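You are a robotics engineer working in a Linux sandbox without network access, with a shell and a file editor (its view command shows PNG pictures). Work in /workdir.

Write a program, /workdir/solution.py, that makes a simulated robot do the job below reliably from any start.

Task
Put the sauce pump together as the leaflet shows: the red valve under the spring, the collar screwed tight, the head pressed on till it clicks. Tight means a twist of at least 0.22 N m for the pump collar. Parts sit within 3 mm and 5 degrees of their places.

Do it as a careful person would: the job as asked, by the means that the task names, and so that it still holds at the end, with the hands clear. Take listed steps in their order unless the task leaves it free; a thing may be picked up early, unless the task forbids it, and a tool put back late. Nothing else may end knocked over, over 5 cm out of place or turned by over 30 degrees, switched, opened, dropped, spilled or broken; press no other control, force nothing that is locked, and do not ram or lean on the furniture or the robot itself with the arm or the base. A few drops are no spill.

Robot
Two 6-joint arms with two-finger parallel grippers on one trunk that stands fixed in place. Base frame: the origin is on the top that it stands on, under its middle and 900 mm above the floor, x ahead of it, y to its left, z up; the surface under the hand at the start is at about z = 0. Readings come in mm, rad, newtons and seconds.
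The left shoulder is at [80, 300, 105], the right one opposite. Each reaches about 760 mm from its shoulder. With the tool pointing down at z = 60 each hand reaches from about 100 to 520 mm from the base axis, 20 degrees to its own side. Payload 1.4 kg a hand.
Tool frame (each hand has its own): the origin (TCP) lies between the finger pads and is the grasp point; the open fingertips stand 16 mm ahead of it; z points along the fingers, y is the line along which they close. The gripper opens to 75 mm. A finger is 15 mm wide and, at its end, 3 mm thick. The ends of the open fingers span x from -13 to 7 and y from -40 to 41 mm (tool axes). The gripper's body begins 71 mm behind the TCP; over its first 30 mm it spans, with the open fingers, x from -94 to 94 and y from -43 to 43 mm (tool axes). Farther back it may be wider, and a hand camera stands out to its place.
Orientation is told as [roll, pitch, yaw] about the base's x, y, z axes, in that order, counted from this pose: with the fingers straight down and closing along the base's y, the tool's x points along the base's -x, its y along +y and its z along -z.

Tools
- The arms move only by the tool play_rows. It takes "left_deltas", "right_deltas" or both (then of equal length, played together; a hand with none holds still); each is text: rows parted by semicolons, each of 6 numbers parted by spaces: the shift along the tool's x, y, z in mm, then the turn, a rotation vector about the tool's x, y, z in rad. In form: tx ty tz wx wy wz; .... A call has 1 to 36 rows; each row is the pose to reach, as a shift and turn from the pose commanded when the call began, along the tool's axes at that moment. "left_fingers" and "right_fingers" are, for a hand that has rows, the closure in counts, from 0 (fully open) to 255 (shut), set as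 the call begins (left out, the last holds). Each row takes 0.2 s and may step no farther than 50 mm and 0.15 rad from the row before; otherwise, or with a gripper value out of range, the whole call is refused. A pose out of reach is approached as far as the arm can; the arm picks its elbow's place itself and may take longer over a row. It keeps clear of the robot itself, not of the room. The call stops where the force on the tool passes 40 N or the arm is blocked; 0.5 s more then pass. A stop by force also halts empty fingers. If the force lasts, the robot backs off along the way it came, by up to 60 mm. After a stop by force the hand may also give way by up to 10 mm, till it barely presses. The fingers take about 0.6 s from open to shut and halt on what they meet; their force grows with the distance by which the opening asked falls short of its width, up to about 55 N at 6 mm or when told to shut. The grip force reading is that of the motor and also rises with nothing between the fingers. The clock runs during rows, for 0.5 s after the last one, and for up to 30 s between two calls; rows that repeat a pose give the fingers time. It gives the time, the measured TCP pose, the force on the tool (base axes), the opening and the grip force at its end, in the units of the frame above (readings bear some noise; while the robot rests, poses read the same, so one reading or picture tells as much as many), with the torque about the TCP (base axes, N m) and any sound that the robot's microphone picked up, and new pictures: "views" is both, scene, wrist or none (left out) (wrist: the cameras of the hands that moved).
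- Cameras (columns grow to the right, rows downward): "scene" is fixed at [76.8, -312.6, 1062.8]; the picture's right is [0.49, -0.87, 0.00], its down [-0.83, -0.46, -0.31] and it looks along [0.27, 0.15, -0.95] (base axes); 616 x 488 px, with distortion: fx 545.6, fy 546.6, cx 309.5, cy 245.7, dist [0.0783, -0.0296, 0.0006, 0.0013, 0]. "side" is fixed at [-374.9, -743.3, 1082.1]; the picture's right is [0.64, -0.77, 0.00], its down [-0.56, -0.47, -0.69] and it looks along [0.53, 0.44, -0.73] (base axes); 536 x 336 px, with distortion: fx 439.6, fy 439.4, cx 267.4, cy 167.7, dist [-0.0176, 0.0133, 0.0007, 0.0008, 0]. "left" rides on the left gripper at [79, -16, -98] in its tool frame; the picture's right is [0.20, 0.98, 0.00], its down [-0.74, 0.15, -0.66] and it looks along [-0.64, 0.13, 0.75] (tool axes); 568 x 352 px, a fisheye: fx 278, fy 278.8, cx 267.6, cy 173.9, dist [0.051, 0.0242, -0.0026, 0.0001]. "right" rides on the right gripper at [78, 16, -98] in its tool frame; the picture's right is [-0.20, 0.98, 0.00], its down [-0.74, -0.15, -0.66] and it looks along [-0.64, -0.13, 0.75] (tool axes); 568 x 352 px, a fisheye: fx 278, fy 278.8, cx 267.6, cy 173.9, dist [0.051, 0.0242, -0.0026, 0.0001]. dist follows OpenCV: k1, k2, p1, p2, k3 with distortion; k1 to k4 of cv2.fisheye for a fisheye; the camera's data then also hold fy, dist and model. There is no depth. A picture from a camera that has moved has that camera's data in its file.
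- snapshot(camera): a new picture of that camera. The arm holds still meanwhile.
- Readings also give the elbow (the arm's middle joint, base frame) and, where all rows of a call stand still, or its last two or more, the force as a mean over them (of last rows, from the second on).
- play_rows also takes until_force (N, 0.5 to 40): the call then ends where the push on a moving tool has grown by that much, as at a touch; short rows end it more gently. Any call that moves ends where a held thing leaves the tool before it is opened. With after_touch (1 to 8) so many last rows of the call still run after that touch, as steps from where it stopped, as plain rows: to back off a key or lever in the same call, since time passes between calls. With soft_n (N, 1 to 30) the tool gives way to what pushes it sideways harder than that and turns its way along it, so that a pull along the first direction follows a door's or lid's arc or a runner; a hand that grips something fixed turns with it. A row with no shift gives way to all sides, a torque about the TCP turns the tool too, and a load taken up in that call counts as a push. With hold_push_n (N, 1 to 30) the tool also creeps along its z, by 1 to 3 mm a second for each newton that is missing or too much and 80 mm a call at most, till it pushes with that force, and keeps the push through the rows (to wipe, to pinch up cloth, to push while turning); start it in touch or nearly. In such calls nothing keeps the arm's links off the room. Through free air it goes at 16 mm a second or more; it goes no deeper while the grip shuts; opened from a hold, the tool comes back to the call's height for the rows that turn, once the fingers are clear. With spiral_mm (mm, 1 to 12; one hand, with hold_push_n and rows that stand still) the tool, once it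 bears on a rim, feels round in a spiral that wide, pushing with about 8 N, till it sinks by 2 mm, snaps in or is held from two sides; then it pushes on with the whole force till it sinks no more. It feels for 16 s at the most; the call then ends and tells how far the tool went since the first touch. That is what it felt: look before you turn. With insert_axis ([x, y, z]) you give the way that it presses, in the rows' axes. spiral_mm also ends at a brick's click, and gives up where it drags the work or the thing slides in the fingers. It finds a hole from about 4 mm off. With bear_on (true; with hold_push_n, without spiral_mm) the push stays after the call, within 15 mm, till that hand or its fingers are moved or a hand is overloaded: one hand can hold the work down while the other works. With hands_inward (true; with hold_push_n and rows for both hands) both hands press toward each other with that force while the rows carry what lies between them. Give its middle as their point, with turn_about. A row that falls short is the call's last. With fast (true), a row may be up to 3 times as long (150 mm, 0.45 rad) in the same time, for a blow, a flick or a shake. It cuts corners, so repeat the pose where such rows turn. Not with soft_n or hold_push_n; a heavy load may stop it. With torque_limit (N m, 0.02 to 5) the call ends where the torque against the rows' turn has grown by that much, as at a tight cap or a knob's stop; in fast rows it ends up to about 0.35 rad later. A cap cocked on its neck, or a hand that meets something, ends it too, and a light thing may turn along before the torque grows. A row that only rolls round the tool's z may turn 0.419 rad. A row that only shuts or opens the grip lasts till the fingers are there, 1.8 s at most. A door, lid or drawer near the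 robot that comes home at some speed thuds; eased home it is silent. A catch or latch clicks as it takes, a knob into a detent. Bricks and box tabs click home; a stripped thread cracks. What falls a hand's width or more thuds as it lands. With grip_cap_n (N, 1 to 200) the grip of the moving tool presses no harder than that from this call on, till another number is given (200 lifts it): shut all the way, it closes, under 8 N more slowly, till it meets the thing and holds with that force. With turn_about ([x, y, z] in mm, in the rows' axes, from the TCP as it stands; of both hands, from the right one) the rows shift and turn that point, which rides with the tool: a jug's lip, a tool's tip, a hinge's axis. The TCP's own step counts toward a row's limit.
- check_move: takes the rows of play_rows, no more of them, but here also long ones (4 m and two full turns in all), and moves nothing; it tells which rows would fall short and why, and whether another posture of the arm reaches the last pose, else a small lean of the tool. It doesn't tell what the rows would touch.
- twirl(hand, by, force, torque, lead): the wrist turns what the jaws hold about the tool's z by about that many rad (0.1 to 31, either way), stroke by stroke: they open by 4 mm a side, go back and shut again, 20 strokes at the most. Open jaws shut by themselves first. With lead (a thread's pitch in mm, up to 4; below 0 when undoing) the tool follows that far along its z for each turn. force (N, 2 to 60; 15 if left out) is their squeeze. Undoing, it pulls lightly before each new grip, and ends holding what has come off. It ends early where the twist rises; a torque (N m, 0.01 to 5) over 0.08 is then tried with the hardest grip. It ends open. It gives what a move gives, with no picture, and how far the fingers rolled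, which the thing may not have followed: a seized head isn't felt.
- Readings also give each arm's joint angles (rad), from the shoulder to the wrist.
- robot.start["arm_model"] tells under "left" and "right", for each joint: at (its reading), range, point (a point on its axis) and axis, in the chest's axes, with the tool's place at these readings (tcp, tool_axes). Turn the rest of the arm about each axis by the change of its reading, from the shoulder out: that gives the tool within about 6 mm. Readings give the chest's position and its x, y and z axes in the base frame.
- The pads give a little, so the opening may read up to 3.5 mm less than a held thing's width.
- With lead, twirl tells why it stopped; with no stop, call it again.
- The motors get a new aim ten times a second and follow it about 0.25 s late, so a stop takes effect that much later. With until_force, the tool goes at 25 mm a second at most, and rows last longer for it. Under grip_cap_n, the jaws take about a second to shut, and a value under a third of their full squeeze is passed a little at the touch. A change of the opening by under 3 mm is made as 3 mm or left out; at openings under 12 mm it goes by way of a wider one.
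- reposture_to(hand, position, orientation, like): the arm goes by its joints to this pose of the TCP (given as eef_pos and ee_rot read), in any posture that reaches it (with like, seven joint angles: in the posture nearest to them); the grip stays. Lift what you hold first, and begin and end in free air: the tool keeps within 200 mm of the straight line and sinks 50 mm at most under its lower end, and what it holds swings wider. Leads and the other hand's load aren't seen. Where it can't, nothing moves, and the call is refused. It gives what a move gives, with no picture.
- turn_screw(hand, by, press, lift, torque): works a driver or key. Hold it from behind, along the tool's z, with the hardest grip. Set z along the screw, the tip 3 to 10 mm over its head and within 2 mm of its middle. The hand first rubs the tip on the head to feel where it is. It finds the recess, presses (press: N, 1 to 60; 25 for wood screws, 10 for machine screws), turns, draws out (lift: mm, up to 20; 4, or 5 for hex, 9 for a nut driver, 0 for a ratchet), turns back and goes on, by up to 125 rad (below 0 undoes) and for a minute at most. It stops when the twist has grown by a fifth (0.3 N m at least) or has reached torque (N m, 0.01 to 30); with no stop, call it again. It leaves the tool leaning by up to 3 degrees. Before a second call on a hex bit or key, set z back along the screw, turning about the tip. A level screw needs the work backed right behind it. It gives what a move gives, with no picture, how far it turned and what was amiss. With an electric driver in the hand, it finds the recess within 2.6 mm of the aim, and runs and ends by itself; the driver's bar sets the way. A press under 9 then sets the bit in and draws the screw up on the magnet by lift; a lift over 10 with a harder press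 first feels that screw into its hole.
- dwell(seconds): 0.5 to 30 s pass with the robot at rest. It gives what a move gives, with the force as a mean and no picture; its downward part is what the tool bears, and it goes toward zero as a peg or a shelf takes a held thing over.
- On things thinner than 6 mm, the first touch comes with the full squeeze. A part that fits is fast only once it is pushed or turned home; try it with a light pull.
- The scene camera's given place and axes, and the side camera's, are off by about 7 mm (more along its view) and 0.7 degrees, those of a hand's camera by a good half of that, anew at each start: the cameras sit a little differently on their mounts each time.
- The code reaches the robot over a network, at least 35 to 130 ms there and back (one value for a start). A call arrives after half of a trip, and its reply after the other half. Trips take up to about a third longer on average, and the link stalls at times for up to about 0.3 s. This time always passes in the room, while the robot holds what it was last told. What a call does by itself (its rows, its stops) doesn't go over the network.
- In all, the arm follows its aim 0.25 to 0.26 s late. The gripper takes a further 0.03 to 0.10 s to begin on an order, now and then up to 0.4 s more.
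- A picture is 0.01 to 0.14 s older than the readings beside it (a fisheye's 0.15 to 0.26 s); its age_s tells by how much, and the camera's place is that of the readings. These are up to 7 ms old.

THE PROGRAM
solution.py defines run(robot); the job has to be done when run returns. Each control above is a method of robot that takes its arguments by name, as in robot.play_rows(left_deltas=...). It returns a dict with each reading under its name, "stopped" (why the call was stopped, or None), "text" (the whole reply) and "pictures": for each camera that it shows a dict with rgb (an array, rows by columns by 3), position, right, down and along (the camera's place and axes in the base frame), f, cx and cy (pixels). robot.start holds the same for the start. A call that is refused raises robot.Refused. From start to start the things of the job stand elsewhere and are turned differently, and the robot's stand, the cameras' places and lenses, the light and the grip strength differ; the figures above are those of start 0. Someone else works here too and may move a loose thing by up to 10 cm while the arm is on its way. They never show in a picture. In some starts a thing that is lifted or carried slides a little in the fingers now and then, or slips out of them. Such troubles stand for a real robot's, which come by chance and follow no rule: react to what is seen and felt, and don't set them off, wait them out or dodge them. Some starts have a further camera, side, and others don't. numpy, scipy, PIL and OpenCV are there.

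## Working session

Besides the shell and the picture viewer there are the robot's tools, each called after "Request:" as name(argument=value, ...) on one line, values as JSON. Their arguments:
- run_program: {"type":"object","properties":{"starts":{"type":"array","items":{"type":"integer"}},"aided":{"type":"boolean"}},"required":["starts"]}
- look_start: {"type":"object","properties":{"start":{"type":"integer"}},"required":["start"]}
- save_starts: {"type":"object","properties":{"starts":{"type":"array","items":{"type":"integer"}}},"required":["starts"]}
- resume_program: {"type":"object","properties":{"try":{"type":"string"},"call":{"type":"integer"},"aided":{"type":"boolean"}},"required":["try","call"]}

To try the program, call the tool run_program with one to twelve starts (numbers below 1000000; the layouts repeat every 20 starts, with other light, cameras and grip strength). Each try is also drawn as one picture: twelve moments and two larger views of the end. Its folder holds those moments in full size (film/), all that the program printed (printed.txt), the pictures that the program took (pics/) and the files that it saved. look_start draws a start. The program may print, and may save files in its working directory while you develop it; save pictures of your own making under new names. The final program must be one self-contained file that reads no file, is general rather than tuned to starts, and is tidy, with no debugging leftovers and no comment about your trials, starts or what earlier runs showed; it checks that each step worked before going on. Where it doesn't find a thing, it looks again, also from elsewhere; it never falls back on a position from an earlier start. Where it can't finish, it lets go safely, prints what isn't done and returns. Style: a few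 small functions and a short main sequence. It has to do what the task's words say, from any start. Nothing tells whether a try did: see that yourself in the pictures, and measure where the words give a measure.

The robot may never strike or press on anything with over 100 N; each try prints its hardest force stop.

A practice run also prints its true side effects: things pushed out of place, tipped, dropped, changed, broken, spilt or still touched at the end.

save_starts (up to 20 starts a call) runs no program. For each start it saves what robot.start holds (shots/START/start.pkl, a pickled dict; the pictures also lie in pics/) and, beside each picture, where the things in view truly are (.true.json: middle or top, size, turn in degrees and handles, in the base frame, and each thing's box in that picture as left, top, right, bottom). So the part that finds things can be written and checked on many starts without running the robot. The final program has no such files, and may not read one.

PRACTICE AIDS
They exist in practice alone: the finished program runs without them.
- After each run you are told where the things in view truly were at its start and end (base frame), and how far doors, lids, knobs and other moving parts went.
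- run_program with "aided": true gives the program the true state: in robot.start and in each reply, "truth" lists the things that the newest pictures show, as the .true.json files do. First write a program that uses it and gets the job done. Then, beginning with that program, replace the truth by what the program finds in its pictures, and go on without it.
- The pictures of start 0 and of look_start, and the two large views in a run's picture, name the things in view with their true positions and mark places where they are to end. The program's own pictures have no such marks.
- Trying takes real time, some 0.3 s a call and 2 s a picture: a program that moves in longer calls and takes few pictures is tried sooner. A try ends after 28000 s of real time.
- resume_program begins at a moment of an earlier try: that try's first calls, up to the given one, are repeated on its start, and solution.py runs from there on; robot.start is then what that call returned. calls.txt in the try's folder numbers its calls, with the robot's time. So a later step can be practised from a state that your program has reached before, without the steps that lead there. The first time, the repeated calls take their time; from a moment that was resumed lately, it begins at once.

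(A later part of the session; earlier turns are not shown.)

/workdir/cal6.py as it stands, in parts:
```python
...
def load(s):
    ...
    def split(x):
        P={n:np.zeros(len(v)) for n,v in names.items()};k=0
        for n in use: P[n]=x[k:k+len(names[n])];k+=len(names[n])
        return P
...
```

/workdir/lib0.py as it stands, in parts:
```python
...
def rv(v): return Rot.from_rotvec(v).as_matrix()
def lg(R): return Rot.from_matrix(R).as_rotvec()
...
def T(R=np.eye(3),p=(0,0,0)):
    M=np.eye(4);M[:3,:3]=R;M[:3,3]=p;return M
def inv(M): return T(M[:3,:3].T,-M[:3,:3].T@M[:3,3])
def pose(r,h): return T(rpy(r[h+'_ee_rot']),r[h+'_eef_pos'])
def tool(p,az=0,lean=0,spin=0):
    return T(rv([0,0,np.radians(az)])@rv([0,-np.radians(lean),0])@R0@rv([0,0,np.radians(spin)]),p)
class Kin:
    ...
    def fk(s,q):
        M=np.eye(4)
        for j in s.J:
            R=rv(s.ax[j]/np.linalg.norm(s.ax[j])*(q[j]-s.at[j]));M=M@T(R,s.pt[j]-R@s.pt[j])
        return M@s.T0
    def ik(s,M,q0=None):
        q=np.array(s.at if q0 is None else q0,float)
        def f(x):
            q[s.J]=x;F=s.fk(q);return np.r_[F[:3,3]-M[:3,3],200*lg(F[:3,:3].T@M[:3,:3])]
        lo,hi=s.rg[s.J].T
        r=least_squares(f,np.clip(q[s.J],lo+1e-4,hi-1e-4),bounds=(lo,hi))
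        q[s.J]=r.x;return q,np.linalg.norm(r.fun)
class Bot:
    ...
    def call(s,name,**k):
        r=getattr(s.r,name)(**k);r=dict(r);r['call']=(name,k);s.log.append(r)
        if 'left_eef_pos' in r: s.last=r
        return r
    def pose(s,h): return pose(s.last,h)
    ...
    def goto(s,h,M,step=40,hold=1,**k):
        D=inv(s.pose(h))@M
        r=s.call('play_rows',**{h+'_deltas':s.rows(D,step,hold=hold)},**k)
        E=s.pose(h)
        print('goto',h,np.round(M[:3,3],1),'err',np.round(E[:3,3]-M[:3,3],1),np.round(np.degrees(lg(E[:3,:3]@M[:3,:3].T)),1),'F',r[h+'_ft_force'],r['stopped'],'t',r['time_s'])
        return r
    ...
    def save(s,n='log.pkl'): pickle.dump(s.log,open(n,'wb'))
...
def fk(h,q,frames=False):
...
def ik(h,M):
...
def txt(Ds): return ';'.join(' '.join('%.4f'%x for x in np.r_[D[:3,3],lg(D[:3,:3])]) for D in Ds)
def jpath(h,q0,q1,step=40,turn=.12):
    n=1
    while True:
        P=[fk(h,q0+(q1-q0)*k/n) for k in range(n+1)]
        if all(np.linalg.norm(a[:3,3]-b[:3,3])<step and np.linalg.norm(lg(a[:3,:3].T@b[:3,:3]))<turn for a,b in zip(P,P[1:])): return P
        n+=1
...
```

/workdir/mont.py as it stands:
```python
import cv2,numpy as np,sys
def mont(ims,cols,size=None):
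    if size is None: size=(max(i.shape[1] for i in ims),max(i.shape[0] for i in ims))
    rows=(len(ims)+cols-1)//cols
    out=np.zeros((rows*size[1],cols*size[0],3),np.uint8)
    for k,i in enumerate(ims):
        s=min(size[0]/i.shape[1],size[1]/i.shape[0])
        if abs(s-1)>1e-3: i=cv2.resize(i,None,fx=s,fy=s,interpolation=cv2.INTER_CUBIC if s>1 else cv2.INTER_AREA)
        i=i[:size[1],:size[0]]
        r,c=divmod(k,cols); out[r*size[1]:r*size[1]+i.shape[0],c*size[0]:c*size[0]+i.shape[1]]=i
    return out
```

View /workdir/v/a.png

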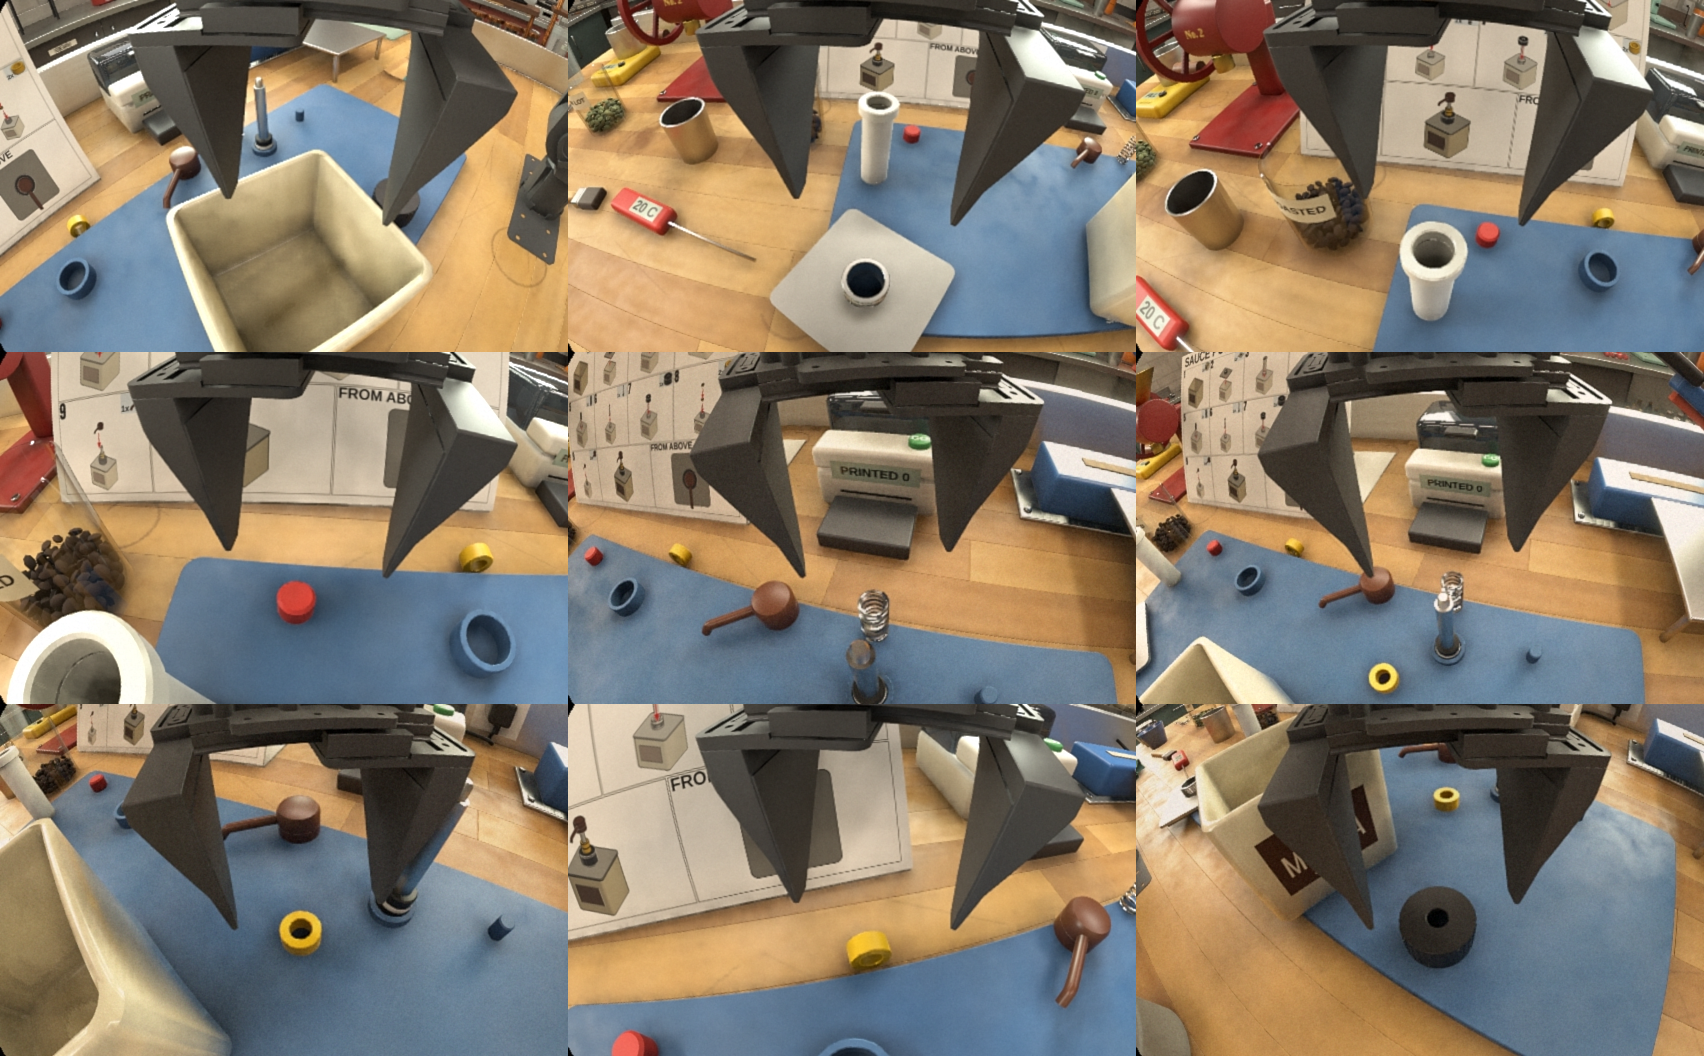

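```bash
cd /workdir && cat > an1.py <<'E'
from lib0 import *
np.set_printoptions(precision=2,suppress=True,linewidth=170)
import matplotlib;matplotlib.use('Agg');import matplotlib.pyplot as plt
fig,ax=plt.subplots(4,6,figsize=(18,10))
for row,(run,h) in enumerate([('005_start1','left'),('005_start1','right'),('005_start9','left'),('006_start16','right')]):
    L=pickle.load(open(f'runs/{run}/log.pkl','rb'))
    C=pose(L[0],h);prev=ik(h,C);D=[]
    for r in L[1:]:
        n,k=r['call']
        if n!='play_rows' or h+'_deltas' not in k: continue
        if r['stopped']: print(run,h,'stopped',r['stopped']);break
        rows=[np.array(x.split(),float) for x in k[h+'_deltas'].split(';')]
        x=rows[-1];C=C@T(rv(x[3:]),x[:3]);q=ik(h,pose(r,h));qc=ik(h,C)
        if qc is None: continue
        D.append(np.r_[q-prev,qc-q,q]);prev=q
    D=np.degrees(D)
    for j in range(6): ax[row,j].scatter(np.clip(D[:,j],-30,30),D[:,6+j],c=D[:,13])
plt.tight_layout();plt.savefig('v/a.png',dpi=70)
E
python an1.py; cat runs/005_start1/solution.py | head -30; python -c "
import pickle;L=pickle.load(open('runs/005_start1/log.pkl','rb'));print(L[3]['text']);print(L[0]['text'][:3000])"
```

```text
import sys,os
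sys.path.insert(0,'/workdir')
from lib0 import *
def run(robot):
    b=Bot(robot)
    try:
        th=robot.start['truth'];rng=np.random.default_rng(1)
        lid=np.array([t['centre'] for t in th if t['name']=='crock lid'][0])
        crock=np.array([t['centre'] for t in th if t['name']=='sauce crock'][0])
        for h in ('left','right'):
            p=b.pose(h)[:3,3];az=np.degrees(np.arctan2(p[1]-300*side(h),p[0]-60))
            jgo(b,h,tool([60+280*np.cos(np.radians(az)),300*side(h)+280*np.sin(np.radians(az)),240],az,25));jgo(b,h,park(h))
        b.snap('scene')
        if 'side' in robot.start['pictures']: b.snap('side')
        for h in ('left','right'):
            n=0
            while n<22:
                p=np.array([rng.uniform(200,450),rng.uniform(crock[1]-250,crock[1]+250),rng.uniform(165,260)])
                az=np.degrees(np.arctan2(p[1]-300*side(h),p[0]-60))
                if side(h)*az>5 or side(h)*az<-70 or side(h)*p[1]<-150: continue
                M=tool(p,az+rng.uniform(-35,35),rng.uniform(0,45),rng.uniform(-15,15))
                if margin(h,M)<.04: continue
                cp=(M@[79,0,-98,1])[:3];d=M[:3,:3]@[-.45,0,.9];hit=cp-d*cp[2]/d[2]
                if not(200<hit[0]<520 and abs(hit[1]-crock[1])<280): continue
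                if min(X[2,3] for X in jpath(h,joints(b.last,h),ik(h,M)))<160: continue
                jgo(b,h,M,hold=2,views='wrist');n+=1
            jgo(b,h,tool([300,side(h)*200,250],-side(h)*20,25));jgo(b,h,park(h))
    finally: b.save()
time_s: 6.8
left_eef_pos: [63.6, 562.7, 240.4]
left_ee_rot: [-0.016, -0.44, 1.578]
left_ft_force: [0.1, -0.4, -1.1]
left_torque: [0.0, 0.03, 0.01]
left_opening: 75.0
left_grasp_force: 0.0
left_joint angles: [-1.564, -0.176, 0.0, 1.529, 1.349, 1.562, 0.012]
left_elbow: [60.2, 274.0, 365.0]
right_eef_pos: [337.3, -296.7, 238.5]
right_ee_rot: [0.011, -0.42, -0.002]
right_ft_force: [1.3, 0.1, 1.6]
right_torque: [0.02, 0.06, -0.02]
right_opening: 75.0
right_grasp_force: 0.1
right_joint angles: [0.007, -0.108, 0.0, 1.477, 1.353, 1.564, 0.007]
right_elbow: [51.0, -300.0, 366.9]
right joints allow a turn about the tool's z of: [2.094, -2.094]
chest position: [0.1, -0.0, 104.9]
chest axes: [[1.0, 0.0, 0.0], [0.0, 1.0, 0.0], [0.0, 0.0, 1.0]]
time_s: 0.0
left_eef_pos: [397.1, 296.6, 131.5]
left_ee_rot: [-0.009, 0.004, 0.009]
left_ft_force: [-0.2, 0.6, -0.5]
left_torque: [0.02, 0.02, -0.02]
left_opening: 75.0
left_grasp_force: 0.1
left_joint angles: [0.003, 0.433, 0.0, 1.271, 1.44, 1.562, 0.012]
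left_elbow: [191.1, 299.1, 344.9]
right_eef_pos: [399.5, -297.1, 130.8]
right_ee_rot: [0.007, -0.007, -0.009]
right_ft_force: [-0.4, 0.5, -0.2]
right_torque: [0.01, 0.02, -0.03]
right_opening: 75.0
right_grasp_force: 0.1
right_joint angles: [0.003, 0.435, 0.0, 1.271, 1.429, 1.564, 0.012]
right_elbow: [191.1, -299.9, 344.9]
chest position: [0.1, -0.0, 104.9]
chest axes: [[1.0, 0.0, 0.0], [0.0, 1.0, 0.0], [0.0, 0.0, 1.0]]Traceback (most recent call last):
  File "/workdir/an1.py", line 3, in <module>
    import matplotlib;matplotlib.use('Agg');import matplotlib.pyplot as plt
    ^^^^^^^^^^^^^^^^^
ModuleNotFoundError: No module named 'matplotlib'
```

```bash
cd /workdir && cat > plot.py <<'E'
import numpy as np,cv2
def plot(series,size=(300,220),title='',lines=False):
    im=np.full((size[1],size[0],3),255,np.uint8)
    X=np.concatenate([np.asarray(s[0],float) for s in series]);Y=np.concatenate([np.asarray(s[1],float) for s in series])
    x0,x1,y0,y1=X.min(),X.max()+1e-9,Y.min(),Y.max()+1e-9
    f=lambda x,y:(int(10+(x-x0)/(x1-x0)*(size[0]-20)),int(size[1]-16-(y-y0)/(y1-y0)*(size[1]-34)))
    cv2.line(im,f(x0,0),f(x1,0),(200,200,200));cv2.line(im,f(0,y0),f(0,y1),(200,200,200))
    C=[(200,0,0),(0,0,200),(0,150,0),(0,150,200),(150,0,150),(0,0,0)]
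    for s,c in zip(series,C*3):
        P=[f(x,y) for x,y in zip(*s)]
        for p in P: cv2.circle(im,p,2,c,-1)
        if lines: cv2.polylines(im,[np.array(P)],False,c)
    cv2.putText(im,'%s y %.2f..%.2f'%(title,y0,y1),(3,12),0,.42,(0,0,0));cv2.putText(im,'x %.1f..%.1f'%(x0,x1),(3,size[1]-3),0,.42,(0,0,0))
    cv2.rectangle(im,(0,0),(size[0]-1,size[1]-1),(0,0,0));return im
E
python - <<'E'
s=open('/workdir/an1.py').read()
s=s.replace("import matplotlib;matplotlib.use('Agg');import matplotlib.pyplot as plt\nfig,ax=plt.subplots(4,6,figsize=(18,10))","from plot import *;from mont import *;ims=[]")
s=s.replace("ax[row,j].scatter(np.clip(D[:,j],-30,30),D[:,6+j],c=D[:,13])","ims.append(plot([(np.clip(D[:,j],-30,30),D[:,6+j])],(260,200),'j%d'%j))").replace("plt.tight_layout();plt.savefig('v/a.png',dpi=70)","cv2.imwrite('v/a.png',mont(ims,6))")
open('/workdir/an1.py','w').write(s)
E
python an1.py
```

```text
(no output)
```

View /workdir/v/a.png

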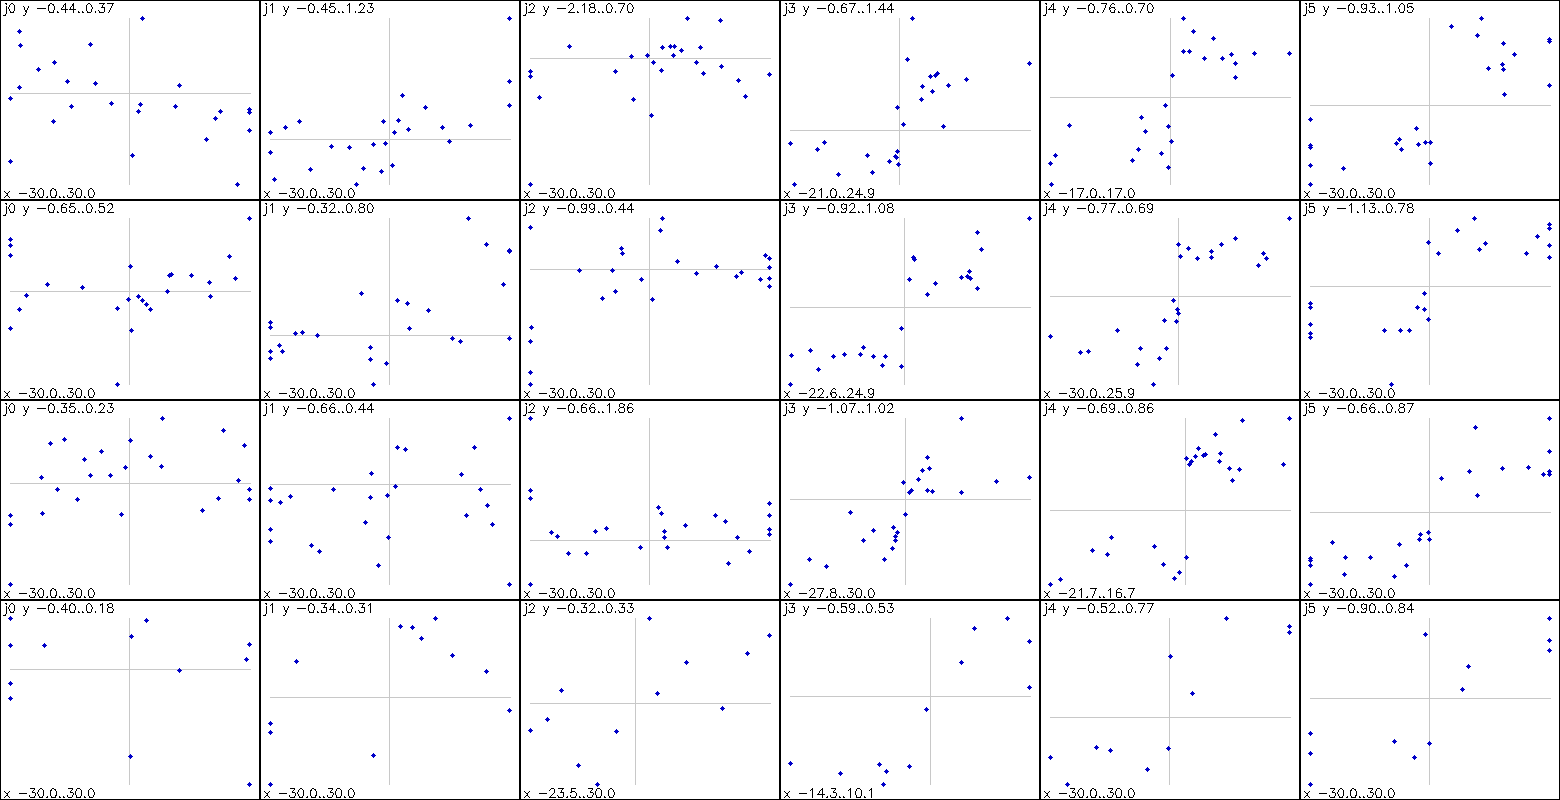

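```bash
cd /workdir && cat > solution.py <<'E'
import sys,os
sys.path.insert(0,'/workdir')
from lib0 import *
np.set_printoptions(precision=2,suppress=True,linewidth=170)
def run(robot):
    b=Bot(robot);h='right';rng=np.random.default_rng(0)
    C=b.pose(h)
    def play(P,**k):
        nonlocal C
        r=b.call('play_rows',**{h+'_deltas':txt([inv(C)@X for X in P])},**k);C=P[-1];r['C']=C;return r
    try:
        for M in (tool([330,-200,200],20,20),tool([450,-100,170],25,10)):
            play(jpath(h,ik(h,C),ik(h,M))[1:]+[M]*3)
            q0=ik(h,M);q=q0.copy()
            for a in np.r_[np.arange(.25,2.1,.25),np.arange(1.75,-2.1,-.25),np.arange(-1.5,0.1,.5)]:
                X=fk(h,q0+np.radians(a));play([X,X])['tag']='ramp'
            for i in range(30):
                q1=q0+np.radians(rng.normal(0,1,6));P=[fk(h,q+(q1-q)*k/3) for k in(1,2,3)];q=q1
                play(P+P[-1:])['tag']='rand'
        bd=[t for t in robot.start['truth'] if 'board' in t['name']]
        M=tool([330,-200,60],20,10);play(jpath(h,ik(h,C),ik(h,M))[1:]+[M]*3,right_fingers=255)
        for f in(3,6,10):
            r=play([tool([330,-200,z],20,10) for z in range(56,0,-4)],until_force=f);print(r['text'])
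            for k in range(2):
                r=b.call('play_rows',right_deltas='0 0 0 0 0 0;0 0 0 0 0 0');print(r['right_eef_pos'],r['right_ft_force'])
            C=b.pose(h);r=play([tool([330,-200,z],20,10) for z in(40,60,60)]);print(r['right_eef_pos'],r['right_ee_rot'],r['right_ft_force'])
        r=play([tool([330,-200,z],20,10) for z in(40,32,32)]);print(r['right_eef_pos'],r['right_ee_rot'],r['right_ft_force'])
        for f in(5,15):
            r=b.call('play_rows',right_deltas=';'.join(['0 0 0 0 0 0']*10),hold_push_n=f);print(r['text'])
            r=b.call('play_rows',right_deltas='0 0 0 0 0 0;0 0 0 0 0 0');print(r['right_eef_pos'],r['right_ft_force'])
            C=b.pose(h);r=play([tool([330,-200,z],20,10) for z in(40,32,32)]);print(r['right_eef_pos'],r['right_ee_rot'],r['right_ft_force'])
    finally: b.save()
E
```

```text
(no output)
```

Request:
run_program(starts=[18], aided=true)

```text
start 18: the program crashed; ended at 73 s after 59 calls; force stops 0; side effects: none; picture: runs/007_start18/film.png
truly, at the start (base frame, mm): sauce crock middle [255.0, 120.0, 62.0], turned 24.0 degrees; crock lid middle [279.0, 394.0, 25.0], turned 12.0 degrees; pump barrel middle [446.0, 143.0, 60.0], turned -99.0 degrees; foot valve middle [453.0, 94.0, 20.0], turned 148.0 degrees; return spring middle [343.0, -84.0, 35.0], turned -62.0 degrees; pump plunger middle [412.0, -1.0, 60.0], turned -89.0 degrees; portion ring middle [447.0, -182.0, 18.0], turned 33.0 degrees; portion ring middle [306.0, -147.0, 18.0], turned 45.0 degrees; pump collar middle [373.0, 204.0, 25.0], turned 14.0 degrees; pump head middle [262.0, -96.0, 24.0], turned -93.0 degrees; sample pouch middle [320.0, -380.0, 6.0]; pump drying board middle [335.0, 123.0, 14.0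], turned -89.0 degrees; roasted bean jar middle [410.0, 500.0, 50.0], turned -90.0 degrees; sauce pump leaflet middle [619.0, 347.0, 133.0], turned -88.0 degrees; sealer jaw middle [640.0, -301.0, 160.0], turned to -24.0 degrees (shut -24.0, open 0.0); sample pouch middle [320.0, -495.0, 6.0]
truly, at the end (base frame, mm): sauce crock middle [255.0, 120.0, 62.0], turned 24.0 degrees; crock lid middle [279.0, 394.0, 25.0], turned 12.0 degrees; pump barrel middle [446.0, 143.0, 60.0], turned -99.0 degrees; foot valve middle [453.0, 94.0, 20.0], turned 148.0 degrees; return spring middle [343.0, -84.0, 35.0], turned -62.0 degrees; pump plunger middle [412.0, -1.0, 60.0], turned -89.0 degrees; portion ring middle [447.0, -182.0, 18.0], turned 33.0 degrees; portion ring middle [306.0, -147.0, 18.0], turned 45.0 degrees; pump collar middle [373.0, 204.0, 25.0], turned 14.0 degrees; pump head middle [262.0, -96.0, 24.0], turned -93.0 degrees; pump drying board middle [335.0, 123.0, 14.0], turned -89.0 degrees; roasted bean jar middle [410.0, 500.0, 50.0], turned -90.0 degrees; sauce pump leaflet middle [619.0, 347.0, 133.0], turned -88.0 degrees; sample pouch middle [320.0, -380.0, 6.0]; sealer jaw middle [640.0, -301.0, 160.0], turned to -24.0 degrees (shut -24.0, open 0.0); cup of grounds middle [370.0, 630.0, 33.0], turned -90.0 degrees
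truly, parts that move: sealer jaw turns from -24 (shut) to 0 (open) degrees: -24 at the start, -24 to -24 on the way, -24 at the end; print key slides from 0 (shut) to 3 (open) mm: -0 at the start, -0 to -0 on the way, -0 at the end
Traceback (most recent call last):
  File "solution.py", line 13, in run
    play(jpath(h,ik(h,C),ik(h,M))[1:]+[M]*3)
         ~~~~~^^^^^^^^^^^^^^^^^^^
  File "/workdir/lib0.py", line 93, in jpath
    P=[fk(h,q0+(q1-q0)*k/n) for k in range(n+1)]
                ~~^~~
TypeError: unsupported operand type(s) for -: 'NoneType' and 'float'
```

```bash
cd /workdir && sed -i 's/tool(\[450,-100,170\],25,10)/tool([450,-100,170],25,25)/; s/\[330,-200,/[330,-230,/g; s/(40,32,32)/(40,22,22)/g' solution.py
```

```text
(no output)
```

Request:
run_program(starts=[18], aided=true)

```text
start 18: the program ran to its end; ended at 179 s after 138 calls; force stops 0; side effects: none; picture: runs/008_start18/film.png
truly, at the start (base frame, mm): sauce crock middle [255.0, 120.0, 62.0], turned 24.0 degrees; crock lid middle [279.0, 394.0, 25.0], turned 12.0 degrees; pump barrel middle [446.0, 143.0, 60.0], turned -99.0 degrees; foot valve middle [453.0, 94.0, 20.0], turned 148.0 degrees; return spring middle [343.0, -84.0, 35.0], turned -62.0 degrees; pump plunger middle [412.0, -1.0, 60.0], turned -89.0 degrees; portion ring middle [447.0, -182.0, 18.0], turned 33.0 degrees; portion ring middle [306.0, -147.0, 18.0], turned 45.0 degrees; pump collar middle [373.0, 204.0, 25.0], turned 14.0 degrees; pump head middle [262.0, -96.0, 24.0], turned -93.0 degrees; sample pouch middle [320.0, -380.0, 6.0]; pump drying board middle [335.0, 123.0, 14.0], turned -89.0 degrees; roasted bean jar middle [410.0, 500.0, 50.0], turned -90.0 degrees;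 sauce pump leaflet middle [619.0, 347.0, 133.0], turned -88.0 degrees; sealer jaw middle [640.0, -301.0, 160.0], turned to -24.0 degrees (shut -24.0, open 0.0); sample pouch middle [320.0, -495.0, 6.0]
truly, at the end (base frame, mm): sauce crock middle [255.0, 120.0, 62.0], turned 24.0 degrees; crock lid middle [279.0, 394.0, 25.0], turned 12.0 degrees; pump barrel middle [446.0, 143.0, 60.0], turned -99.0 degrees; foot valve middle [453.0, 94.0, 20.0], turned 148.0 degrees; return spring middle [343.0, -84.0, 35.0], turned -62.0 degrees; pump plunger middle [412.0, -1.0, 60.0], turned -89.0 degrees; portion ring middle [447.0, -182.0, 18.0], turned 33.0 degrees; portion ring middle [306.0, -147.0, 18.0], turned 45.0 degrees; pump collar middle [373.0, 204.0, 25.0], turned 14.0 degrees; pump head middle [262.0, -96.0, 24.0], turned -93.0 degrees; sample pouch middle [320.0, -380.0, 6.0]; pump drying board middle [335.0, 123.0, 14.0], turned -89.0 degrees; roasted bean jar middle [410.0, 500.0, 50.0], turned -90.0 degrees; sauce pump leaflet middle [619.0, 347.0, 133.0], turned -88.0 degrees; sample pouch middle [320.0, -495.0, 6.0]; sealer timer dial middle [588.0, -445.0, 33.0], turned to 0.0 degrees (shut 0.0, open 100.0)
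truly, parts that move: sealer jaw turns from -24 (shut) to 0 (open) degrees: -24 at the start, -24 to -24 on the way, -24 at the end; print key slides from 0 (shut) to 3 (open) mm: -0 at the start, -0 to -0 on the way, -0 at the end; label printer cover turns from 0 (shut) to 95 (open) degrees: -0 at the start, -0 to -0 on the way, -0 at the end; sealer timer dial turns from 0 (shut) to 100 (open) degrees: 0 at the start, 0 to 0 on the way, 0 at the end
e: 40.6
right_joint angles: [0.26, 0.113, 0.0, 2.126, 0.735, 1.56, -0.087]
right_elbow: [107.9, -286.8, 367.2]
right joints allow a turn about the tool's z of: [2.269, -2.094]
chest position: [0.1, -0.0, 105.0]
chest axes: [[1.0, 0.0, 0.0], [0.0, 1.0, 0.0], [0.0, 0.0, 1.0]]
stopped in row 14 (right hand): the force on the tool changed by as much as was asked; the commanded pose now lies on the row's line, as far along as the tool got
[327.6, -231.5, 18.9] [1.6, 1.2, 0.8]
[327.6, -231.5, 18.9] [0.9, 0.7, 1.2]
[333.5, -229.8, 57.7] [-0.003, -0.182, 0.347] [-0.4, 0.2, -0.9]
[329.6, -231.9, 21.3] [-0.002, -0.171, 0.344] [-0.6, 0.3, 1.2]
time_s: 172.3
left_eef_pos: [399.5, 296.0, 110.9]
left_ee_rot: [-0.012, -0.008, 0.005]
left_ft_force: [-0.3, 0.6, -0.6]
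left_mean force: [0.03, -0.2, -0.05]
left_torque: [0.01, -0.02, 0.01]
left_opening: 74.9
left_grasp_force: 0.0
left_joint angles: [0.005, 0.428, 0.0, 1.36, 1.347, 1.559, 0.01]
left_elbow: [189.1, 299.1, 345.0]
right_eef_pos: [330.4, -231.5, 18.5]
right_ee_rot: [-0.002, -0.173, 0.344]
right_ft_force: [-1.8, -0.1, 3.2]
right_mean force: [-0.61, 0.21, 5.8]
right_torque: [-0.03, 0.01, -0.04]
right_opening: 0.0
right_grasp_force: 41.3
right_joint angles: [0.253, 0.119, 0.0, 2.119, 0.731, 1.557, -0.089]
right_elbow: [109.8, -287.1, 367.0]
right joints allow a turn about the tool's z of: [2.269, -2.094]
chest position: [0.1, -0.0, 105.0]
chest axes: [[1.0, 0.0, 0.0], [0.0, 1.0, 0.0], [0.0, 0.0, 1.0]]
[330.4, -231.5, 18.5] [-1.5, 0.1, 4.4]
[329.1, -231.0, 22.8] [-0.001, -0.173, 0.347] [0.4, 0.5, 0.1]
time_s: 177.1
left_eef_pos: [399.5, 296.0, 110.9]
left_ee_rot: [-0.012, -0.008, 0.005]
left_ft_force: [-0.2, -0.1, 0.1]
left_mean force: [-0.09, -0.08, -0.01]
left_torque: [0.0, 0.01, -0.01]
left_opening: 74.9
left_grasp_force: 0.0
left_joint angles: [0.005, 0.428, 0.0, 1.36, 1.347, 1.559, 0.01]
left_elbow: [189.1, 299.1, 345.0]
right_eef_pos: [328.9, -230.9, 17.7]
right_ee_rot: [0.0, -0.17, 0.348]
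right_ft_force: [1.0, 0.7, 15.7]
right_mean force: [0.21, -0.05, 15.11]
right_torque: [-0.04, 0.15, -0.06]
right_opening: 0.0
right_grasp_force: 41.2
right_joint angles: [0.257, 0.119, 0.0, 2.122, 0.731, 1.557, -0.089]
right_elbow: [109.8, -286.9, 366.9]
right joints allow a turn about the tool's z of: [2.269, -2.094]
chest position: [0.1, -0.0, 105.0]
chest axes: [[1.0, 0.0, 0.0002], [0.0, 1.0, -0.0001], [-0.0002, 0.0001, 1.0]]
[328.9, -230.9, 17.7] [1.4, -0.1, 14.8]
[329.8, -229.9, 18.4] [0.0, -0.171, 0.349] [1.7, 0.9, 10.2]
```

```bash
cd /workdir && grep -v -E "^(left|chest|right_elbow|right_open|right_grasp|right joints|right_joint)" runs/008_start18/printed.txt | head -50; cat > an2.py <<'E'
from lib0 import *
from plot import *;from mont import *
np.set_printoptions(precision=2,suppress=True,linewidth=170)
L=pickle.load(open('runs/008_start18/log.pkl','rb'));h='right';ims=[]
for tag in('ramp','rand'):
  R=[r for r in L if r.get('tag')==tag]
  for part in(R[:len(R)//2],R[len(R)//2:]):
    qc=np.degrees([ik(h,r['C']) for r in part]);q=np.degrees([ik(h,pose(r,h)) for r in part])
    for j in range(6):
        if tag=='ramp': ims.append(plot([(qc[:,j]-qc[0,j],(qc-q)[:,j])],(260,200),'j%d'%j,True))
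        else: ims.append(plot([(np.diff(q[:,j]),(qc-q)[1:,j])],(260,200),'j%d'%j))
cv2.imwrite('v/a.png',mont(ims,6))
E
python an2.py
```

```text
time_s: 152.2
right_eef_pos: [326.8, -230.6, 18.2]
right_ee_rot: [-0.007, -0.164, 0.342]
right_ft_force: [-1.5, -1.4, 0.9]
right_torque: [0.0, -0.01, -0.01]
stopped in row 13 (right hand): the force on the tool changed by as much as was asked; the commanded pose now lies on the row's line, as far along as the tool got
[327.2, -231.2, 18.6] [0.3, 0.1, 0.5]
[327.2, -231.2, 18.6] [0.7, 0.5, 0.3]
[332.8, -229.2, 56.2] [-0.005, -0.185, 0.348] [-1.1, -0.1, -2.3]
time_s: 158.8
right_eef_pos: [329.6, -230.9, 18.8]
right_ee_rot: [-0.005, -0.173, 0.348]
right_ft_force: [0.2, 0.5, 2.4]
right_torque: [-0.03, 0.03, 0.0]
stopped in row 13 (right hand): the force on the tool changed by as much as was asked; the commanded pose now lies on the row's line, as far along as the tool got
[329.6, -230.9, 18.8] [-0.3, 1.0, 2.0]
[329.6, -230.9, 18.8] [-0.1, 0.3, 0.9]
[331.9, -229.9, 57.7] [-0.005, -0.177, 0.349] [0.4, 1.0, -1.6]
time_s: 165.3
right_eef_pos: [327.7, -230.9, 18.5]
right_ee_rot: [-0.004, -0.168, 0.349]
right_ft_force: [-0.9, -1.1, 2.2]
right_torque: [0.04, -0.05, 0.03]
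stopped in row 14 (right hand): the force on the tool changed by as much as was asked; the commanded pose now lies on the row's line, as far along as the tool got
[327.6, -231.5, 18.9] [1.6, 1.2, 0.8]
[327.6, -231.5, 18.9] [0.9, 0.7, 1.2]
[333.5, -229.8, 57.7] [-0.003, -0.182, 0.347] [-0.4, 0.2, -0.9]
[329.6, -231.9, 21.3] [-0.002, -0.171, 0.344] [-0.6, 0.3, 1.2]
time_s: 172.3
right_eef_pos: [330.4, -231.5, 18.5]
right_ee_rot: [-0.002, -0.173, 0.344]
right_ft_force: [-1.8, -0.1, 3.2]
right_mean force: [-0.61, 0.21, 5.8]
right_torque: [-0.03, 0.01, -0.04]
[330.4, -231.5, 18.5] [-1.5, 0.1, 4.4]
[329.1, -231.0, 22.8] [-0.001, -0.173, 0.347] [0.4, 0.5, 0.1]
time_s: 177.1
right_eef_pos: [328.9, -230.9, 17.7]
right_ee_rot: [0.0, -0.17, 0.348]
right_ft_force: [1.0, 0.7, 15.7]
right_mean force: [0.21, -0.05, 15.11]
right_torque: [-0.04, 0.15, -0.06]
[328.9, -230.9, 17.7] [1.4, -0.1, 14.8]
[329.8, -229.9, 18.4] [0.0, -0.171, 0.349] [1.7, 0.9, 10.2]
```

View /workdir/v/a.png

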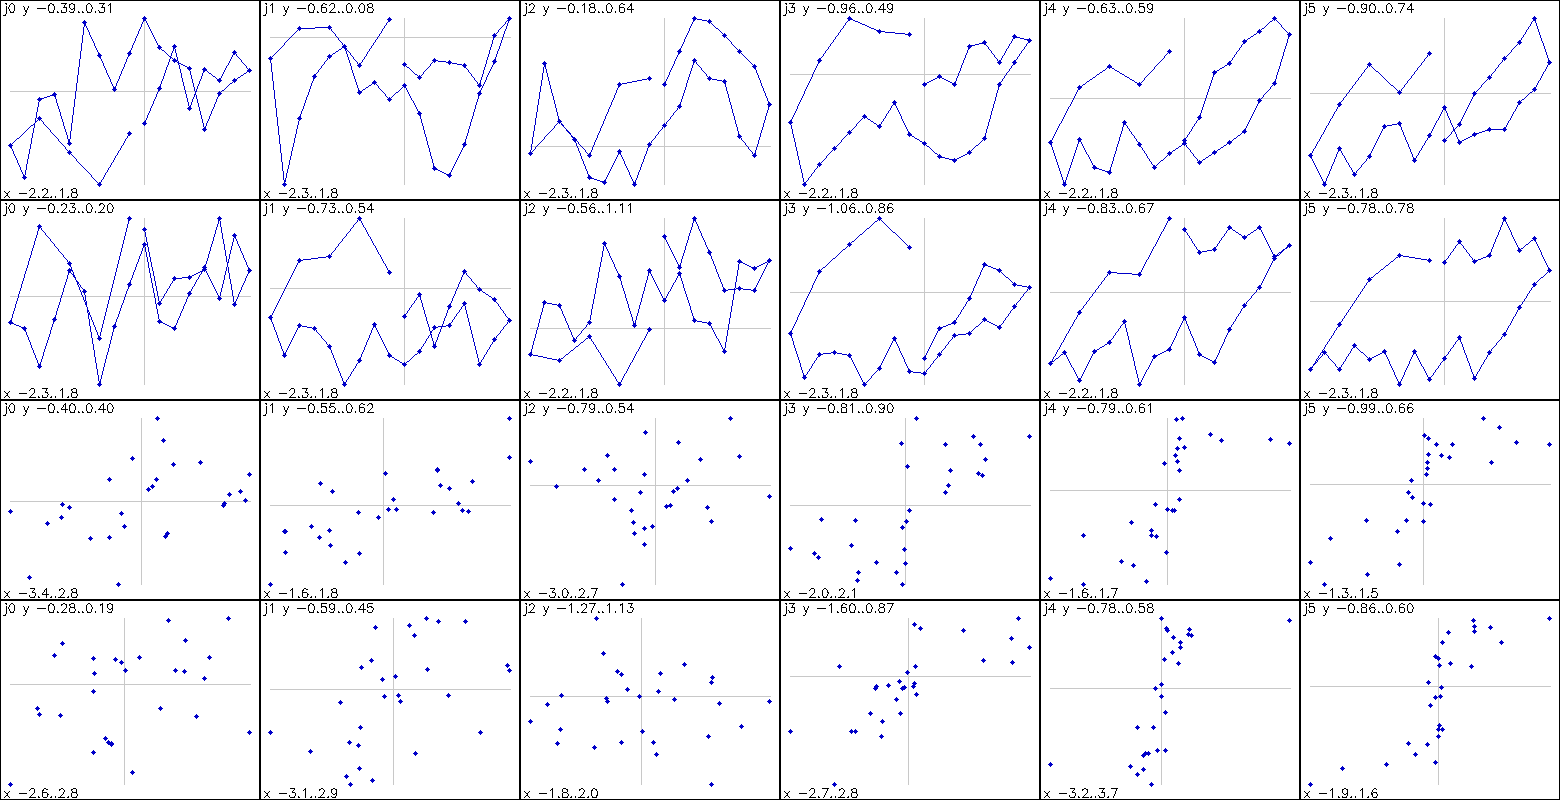

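```bash
cd /workdir && cat > an2.py <<'E'
from lib0 import *
np.set_printoptions(precision=1,suppress=True,linewidth=170)
L=pickle.load(open('runs/008_start18/log.pkl','rb'));h='right';ims=[]
R=[r for r in L if 'C' in r];p=R[0]
for r in R[1:14]+R[31:45]+R[95:110]:
    M=pose(r,h);print(r.get('tag'),'dt %.2f'%(r['time_s']-p['time_s']),'step',r['C'][:3,3]-p['C'][:3,3],'moved',M[:3,3]-pose(p,h)[:3,3],'err',M[:3,3]-r['C'][:3,3],np.degrees(lg(M[:3,:3]@r['C'][:3,:3].T)),r['right_ft_force']);p=r
E
python an2.py
```

```text
ramp dt 1.00 step [-1.5  0.3 -2.5] moved [-0.7  1.2 -0.7] err [0.6 0.3 0.9] [-0.1 -0.1 -0.4] [-0.4, 0.2, 0.1]
ramp dt 1.00 step [-1.5  0.3 -2.5] moved [-0.6  0.2 -1.9] err [1.6 0.2 1.5] [ 0.  -0.3 -0.3] [-1.0, -0.9, -1.7]
ramp dt 1.00 step [-1.6  0.3 -2.5] moved [-1.4  0.2 -1.4] err [1.7 0.1 2.6] [ 0.3 -0.4 -0.1] [-1.4, -1.7, -0.5]
ramp dt 1.00 step [-1.6  0.3 -2.4] moved [-0.6  1.9 -2.4] err [2.7 1.8 2.6] [ 0.4 -0.7  0.3] [0.3, 0.2, 0.8]
ramp dt 1.00 step [-1.6  0.2 -2.4] moved [-1.5 -0.2 -2.8] err [2.8 1.3 2.2] [ 0.5 -0.6  0.4] [0.6, 0.1, 1.3]
ramp dt 1.00 step [-1.6  0.2 -2.4] moved [-2.5  0.3 -3.2] err [2.  1.4 1.4] [ 0.4 -0.3  0.6] [-0.3, -0.1, -0.9]
ramp dt 1.20 step [-1.6  0.2 -2.3] moved [-1.1 -0.1 -1.7] err [2.5 1.1 2. ] [ 0.6 -0.6  0.7] [-0.5, -0.7, -0.5]
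ramp dt 1.00 step [-1.7  0.2 -2.3] moved [-2.6  0.3 -2.9] err [1.6 1.2 1.4] [ 0.5 -0.5  0.3] [0.0, -0.4, 0.3]
ramp dt 1.00 step [ 1.7 -0.2  2.3] moved [ 0.5 -1.2  0.3] err [ 0.4  0.2 -0.6] [0.1 0.1 0. ] [-0.7, -0.7, -0.6]
ramp dt 1.00 step [ 1.6 -0.2  2.3] moved [ 1.3 -0.3  2.1] err [ 0.1  0.1 -0.8] [-0.1  0.3 -0.1] [0.6, -0.2, -0.4]
ramp dt 1.00 step [ 1.6 -0.2  2.4] moved [ 0.8 -0.2  2.5] err [-0.8  0.1 -0.7] [-0.3  0.6 -0.3] [-1.0, 0.5, -1.2]
ramp dt 1.00 step [ 1.6 -0.2  2.4] moved [ 1.7 -1.7  1.8] err [-0.7 -1.3 -1.3] [-0.4  0.8 -0.5] [-0.1, 0.7, -0.6]
ramp dt 1.00 step [ 1.6 -0.3  2.4] moved [ 1.6 -0.6  2.9] err [-0.7 -1.7 -0.8] [-0.5  0.8 -0.6] [0.2, -0.7, -0.6]
rand dt 19.50 step [13.1 -9.3 15.3] moved [13.1 -7.9 14.6] err [-0.7 -0.3 -1.5] [-0.2  0.5 -0.1] [-0.8, -0.3, -0.3]
rand dt 1.40 step [-13.2  11.5 -12.7] moved [-10.3  11.7 -10.5] err [ 2.2 -0.1  0.7] [-0.  -0.8  0.3] [-0.5, -0.5, 0.9]
rand dt 1.40 step [9.1 4.2 8.9] moved [6.2 4.5 5.5] err [-0.7  0.2 -2.7] [-0.3  0.6  0.3] [1.0, 0.1, 1.1]
rand dt 1.40 step [ -5.3 -12.9  -2.7] moved [ -2.5 -11.7   0.7] err [2.1 1.4 0.7] [ 0.4 -0.6  0.4] [2.4, 0.5, 0.1]
rand dt 1.40 step [-8.2  5.1 -5.4] moved [-7.3  1.7 -4.1] err [ 3. -2.  2.] [-0.6 -0.9  0.3] [0.9, -0.1, 1.0]
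rand dt 1.40 step [ 9.7  4.6 -0.6] moved [ 3.7  6.9 -1.9] err [-3.   0.3  0.6] [0.2 0.5 0.4] [-1.3, -0.4, 0.0]
rand dt 1.40 step [ 2.7  6.5 -2.3] moved [ 4.1  4.9 -1.6] err [-1.7 -1.3  1.3] [-0.6  0.3 -0.8] [0.4, -0.2, 0.6]
rand dt 1.50 step [ -5.9 -14.6   2.7] moved [ -2.7 -12.9   0.6] err [ 1.6  0.4 -0.7] [-0.5 -0.2 -0.6] [1.4, 1.3, 0.6]
rand dt 1.40 step [-1.4 -0.3  1.3] moved [-5.1  0.3  1.1] err [-2.1  1.1 -0.9] [ 0.5  1.  -0.3] [1.2, 0.9, 1.1]
rand dt 1.40 step [10.9 14.7 -4.6] moved [ 9.5 13.  -4.4] err [-3.5 -0.7 -0.7] [-0.1  0.5  0.3] [-1.9, -1.4, -1.5]
rand dt 1.40 step [-9.8 -3.3  2.4] moved [-3.9 -3.3  2.7] err [ 2.4 -0.6 -0.4] [-0.4 -0.4  0.4] [1.3, 0.4, 1.0]
rand dt 1.40 step [ 7.9 -5.2 -4.4] moved [ 5.6 -3.5 -4.5] err [ 0.1  1.1 -0.5] [ 0.3 -0.6 -0.7] [-1.5, 0.1, -1.6]
rand dt 1.50 step [-10.5  -5.9   3.3] moved [-8.6 -7.5  3.2] err [ 1.9 -0.5 -0.5] [-0.5 -0.7  0.4] [-0.6, 0.2, -0.5]
rand dt 1.40 step [12.4  4.4  1.8] moved [9.2 3.7 2.1] err [-1.3 -1.3 -0.2] [ 0.2  0.5 -0.4] [1.9, -0.2, 1.2]
rand dt 61.90 step [113.6 121.  -29.1] moved [111.2 123.  -26.7] err [-3.7  0.8  2.1] [0.1 0.3 0.8] [0.1, -0.2, 1.0]
rand dt 1.30 step [ 8.2  6.5 16.6] moved [ 9.5  5.1 10.3] err [-2.4 -0.7 -4.2] [-0.4  1.2  0.7] [0.4, -0.7, -0.7]
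rand dt 1.50 step [-1.4  4.1  6.6] moved [-1.   2.6  7.9] err [-2.  -2.2 -2.9] [-0.5  0.6 -0.9] [3.4, 0.9, 2.1]
rand dt 1.40 step [-10.5   2.  -21.1] moved [ -8.3   4.1 -17.5] err [ 0.2 -0.   0.6] [ 0.4 -0.   0.5] [-1.1, -0.1, 1.2]
rand dt 1.40 step [ 12.4  -3.2 -14.4] moved [ 12.4  -5.  -14.2] err [ 0.2 -1.8  0.8] [-0.3 -0.2  0. ] [-2.8, -0.4, -0.8]
rand dt 1.40 step [-20.2   5.   17.3] moved [-17.2   6.8  14.7] err [ 3.2 -0.  -1.8] [-0.5 -0.6  0.2] [3.4, 1.5, 1.6]
rand dt 1.40 step [ 18.3  -6.  -14.6] moved [ 13.8  -7.7 -12.6] err [-1.3 -1.7  0.1] [-0.6  0.  -0.1] [-2.7, -1.1, -0.6]
rand dt 1.50 step [-5.9  4.9 10.9] moved [-4.9  5.7  8. ] err [-0.3 -0.9 -2.7] [-0.5  0.4 -0.6] [3.1, 1.4, 0.4]
rand dt 1.40 step [-5.2 20.8  0.2] moved [-8.2 20.2 -0.9] err [-3.3 -1.6 -3.8] [-0.6  0.5  0.2] [2.7, 1.4, 1.2]
rand dt 1.50 step [  1.6 -28.   12.7] moved [  4.3 -22.9  14. ] err [-0.7  3.6 -2.5] [0.4 0.2 0.4] [0.0, 0.7, -0.9]
rand dt 1.40 step [8.2 6.4 8.9] moved [6.1 0.9 9.4] err [-2.8 -2.  -2.1] [-0.7  0.6 -0.8] [-0.6, -1.1, -0.6]
rand dt 1.40 step [  5.8  -4.8 -17.1] moved [  5.5  -2.3 -14.8] err [-3.1  0.5  0.2] [-0.2  0.6  0.8] [0.9, 0.8, 1.7]
rand dt 1.40 step [-10.3  -1.7  -5.4] moved [-5.3 -2.  -6.7] err [ 2.   0.2 -1.1] [-0.4 -0.7  0.1] [2.2, 0.8, 1.4]
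rand dt 1.40 step [ 7.1 16.9 -0.5] moved [ 2.5 16.2  1.8] err [-2.7 -0.6  1.3] [ 0.1  1.  -0.4] [-2.1, -1.9, -1.5]
rand dt 1.40 step [-10.8 -16.2   7.2] moved [ -5.6 -14.9   3.6] err [ 2.5  0.7 -2.3] [ 0.2  0.1 -0.6] [1.2, 0.7, -1.3]
```

```bash
cd /workdir && cat fing.py; python - <<'E'
import pickle,numpy as np,cv2
from mont import *
ims=[]
for s in(2,9,16,19):
    L=pickle.load(open(f'runs/006_start{s}/log.pkl','rb'))
    for h in('left','right'):
        st=np.array([r['pictures'][h]['rgb'] for r in L if r.get('tag')=='cal' and h in r['pictures']])
        ims.append(st.max(0)[::-1,::-1,::-1].copy())
cv2.imwrite('v/a.png',mont(ims[:6],3))
E
```

```text
from fit0 import *
from mont import *
np.set_printoptions(precision=2,suppress=True,linewidth=160)
D=[]
for run,ss in(('005',(1,3,9)),('006',(2,9,16,19))):
  for s in ss:
    L=pickle.load(open(f'runs/{run}_start{s}/log.pkl','rb'))
    for h in('left','right'):
        R=[r for r in L[1:] if h in r.get('pictures',{}) and 'time_s' in r];O=[r for r in R if r[h+'_opening']>74]
        c=O[0]['pictures'][h];X=inv(pose(O[0],h))@camT(c)
        if s==9: print(X[:3,3],np.array([(inv(pose(r,h))@camT(r['pictures'][h]))[:3,3] for r in O]).std(0))
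        im=[(75,np.max([r['pictures'][h]['rgb'] for r in O],0))]+[(r[h+'_opening'],r['pictures'][h]['rgb']) for r in R if r[h+'_opening']<74]
        D.append((h,c,X,[(g,cv2.GaussianBlur((255*(i/255.)**2.2).astype(np.float32),(0,0),.7),i) for g,i in im]))
for s in range(20):
    r=pickle.load(open(f'shots/{s}/start.pkl','rb'))
    for h in('left','right'):
        c=r['pictures'][h];i=c['rgb'];D.append((h,c,inv(pose(r,h))@camT(c),[(75,cv2.GaussianBlur((255*(i/255.)**2.2).astype(np.float32),(0,0),.7),i)]))
print(np.mean([d[2] for d in D if d[0]=='left'],0).round(4).tolist(),np.std([d[2] for d in D if d[0]=='left'],0))
def model(p,g):
    xa,ta,xb,tb,zb,xc,tc,xd,xe,ze,xf,yf,zt=p;o=[]
    for s in(1,-1):
        segs=[((xa,ta,zt),(xb,tb,zb),8),((xb,tb,zb),(xc,tc,-38),14),((xa,0,zt),(xa,ta,zt),2)]
        if g>40: segs+=[((xd,0,zt),(xe,0,ze),4),((xe,0,ze),(xf,yf,-45),16)]
        for a,b,n in segs:
            a,b=(np.array(a)+[0,g/2,0])*[1,s,1],(np.array(b)+[0,g/2,0])*[1,s,1];t=np.linspace(.15,.85,n)[:,None];o.append((a+t*(b-a),np.tile((b-a)/np.linalg.norm(b-a),(n,1))))
    return np.vstack([a for a,b in o]),np.vstack([b for a,b in o])
p=np.array([6.7,2.2,7.5,6.5,-11,8.5,17,-5,-13,7,-50.,2,16]);x=np.r_[p,np.zeros(6*len(D))];sc=np.array([2.5]*3+[.004]*3);ok=np.ones((352,568),np.float32)
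for sg in(10,8,6,4,3,2,1.5,1.5):
    obs=[]
    for k,(h,c,X,ims) in enumerate(D):
        for g,im,_ in ims:
            P,Tn=model(x[:13],g);cc=setcam(c,X@upd(x[13+6*k:19+6*k]*sc));uv=project(cc,P);t=project(cc,P+Tn)-uv;n=t[:,::-1]*[1,-1]/np.linalg.norm(t,axis=1,keepdims=True)
            d,w=search(np.minimum(im,120)*.25,ok,uv,n,sg);obs.append((k,g,uv,n,d,w))
    def f(x):
        return np.concatenate([w*(((project(setcam(D[k][1],D[k][2]@upd(x[13+6*k:19+6*k]*sc)),model(x[:13],g)[0])-uv)*n).sum(1)-d) for k,g,uv,n,d,w in obs]+[x[13:]*.5*sg/1.5,(x[:13]-p)*.002*sg])
    r=least_squares(f,x,loss='soft_l1',f_scale=sg/3,max_nfev=8,x_scale='jac');x=r.x
    print(x[:13],np.median(np.abs(r.fun)))
E=x[13:].reshape(-1,6)*sc;print(E.mean(0),E.std(0),np.median(E,0),[np.median(E[k::2],0) for k in(0,1)])
ims=[]
for k in(0,1,8,9):
  h,c,X,I=D[k]
  for g,_,i in (I[:1]+I[2:] if k==8 else I[:1]):
    im=cv2.resize(i[100:300,40:500,::-1],None,fx=2,fy=2)
    for u in project(setcam(c,X@upd(E[k])),model(x[:13],g)[0]): cv2.circle(im,tuple(int(round(a)) for a in (u-[40,100]+.25)*2),1,(0,255,0),-1)
    ims.append(im)
cv2.imwrite('v/a.png',mont(ims,2))
```

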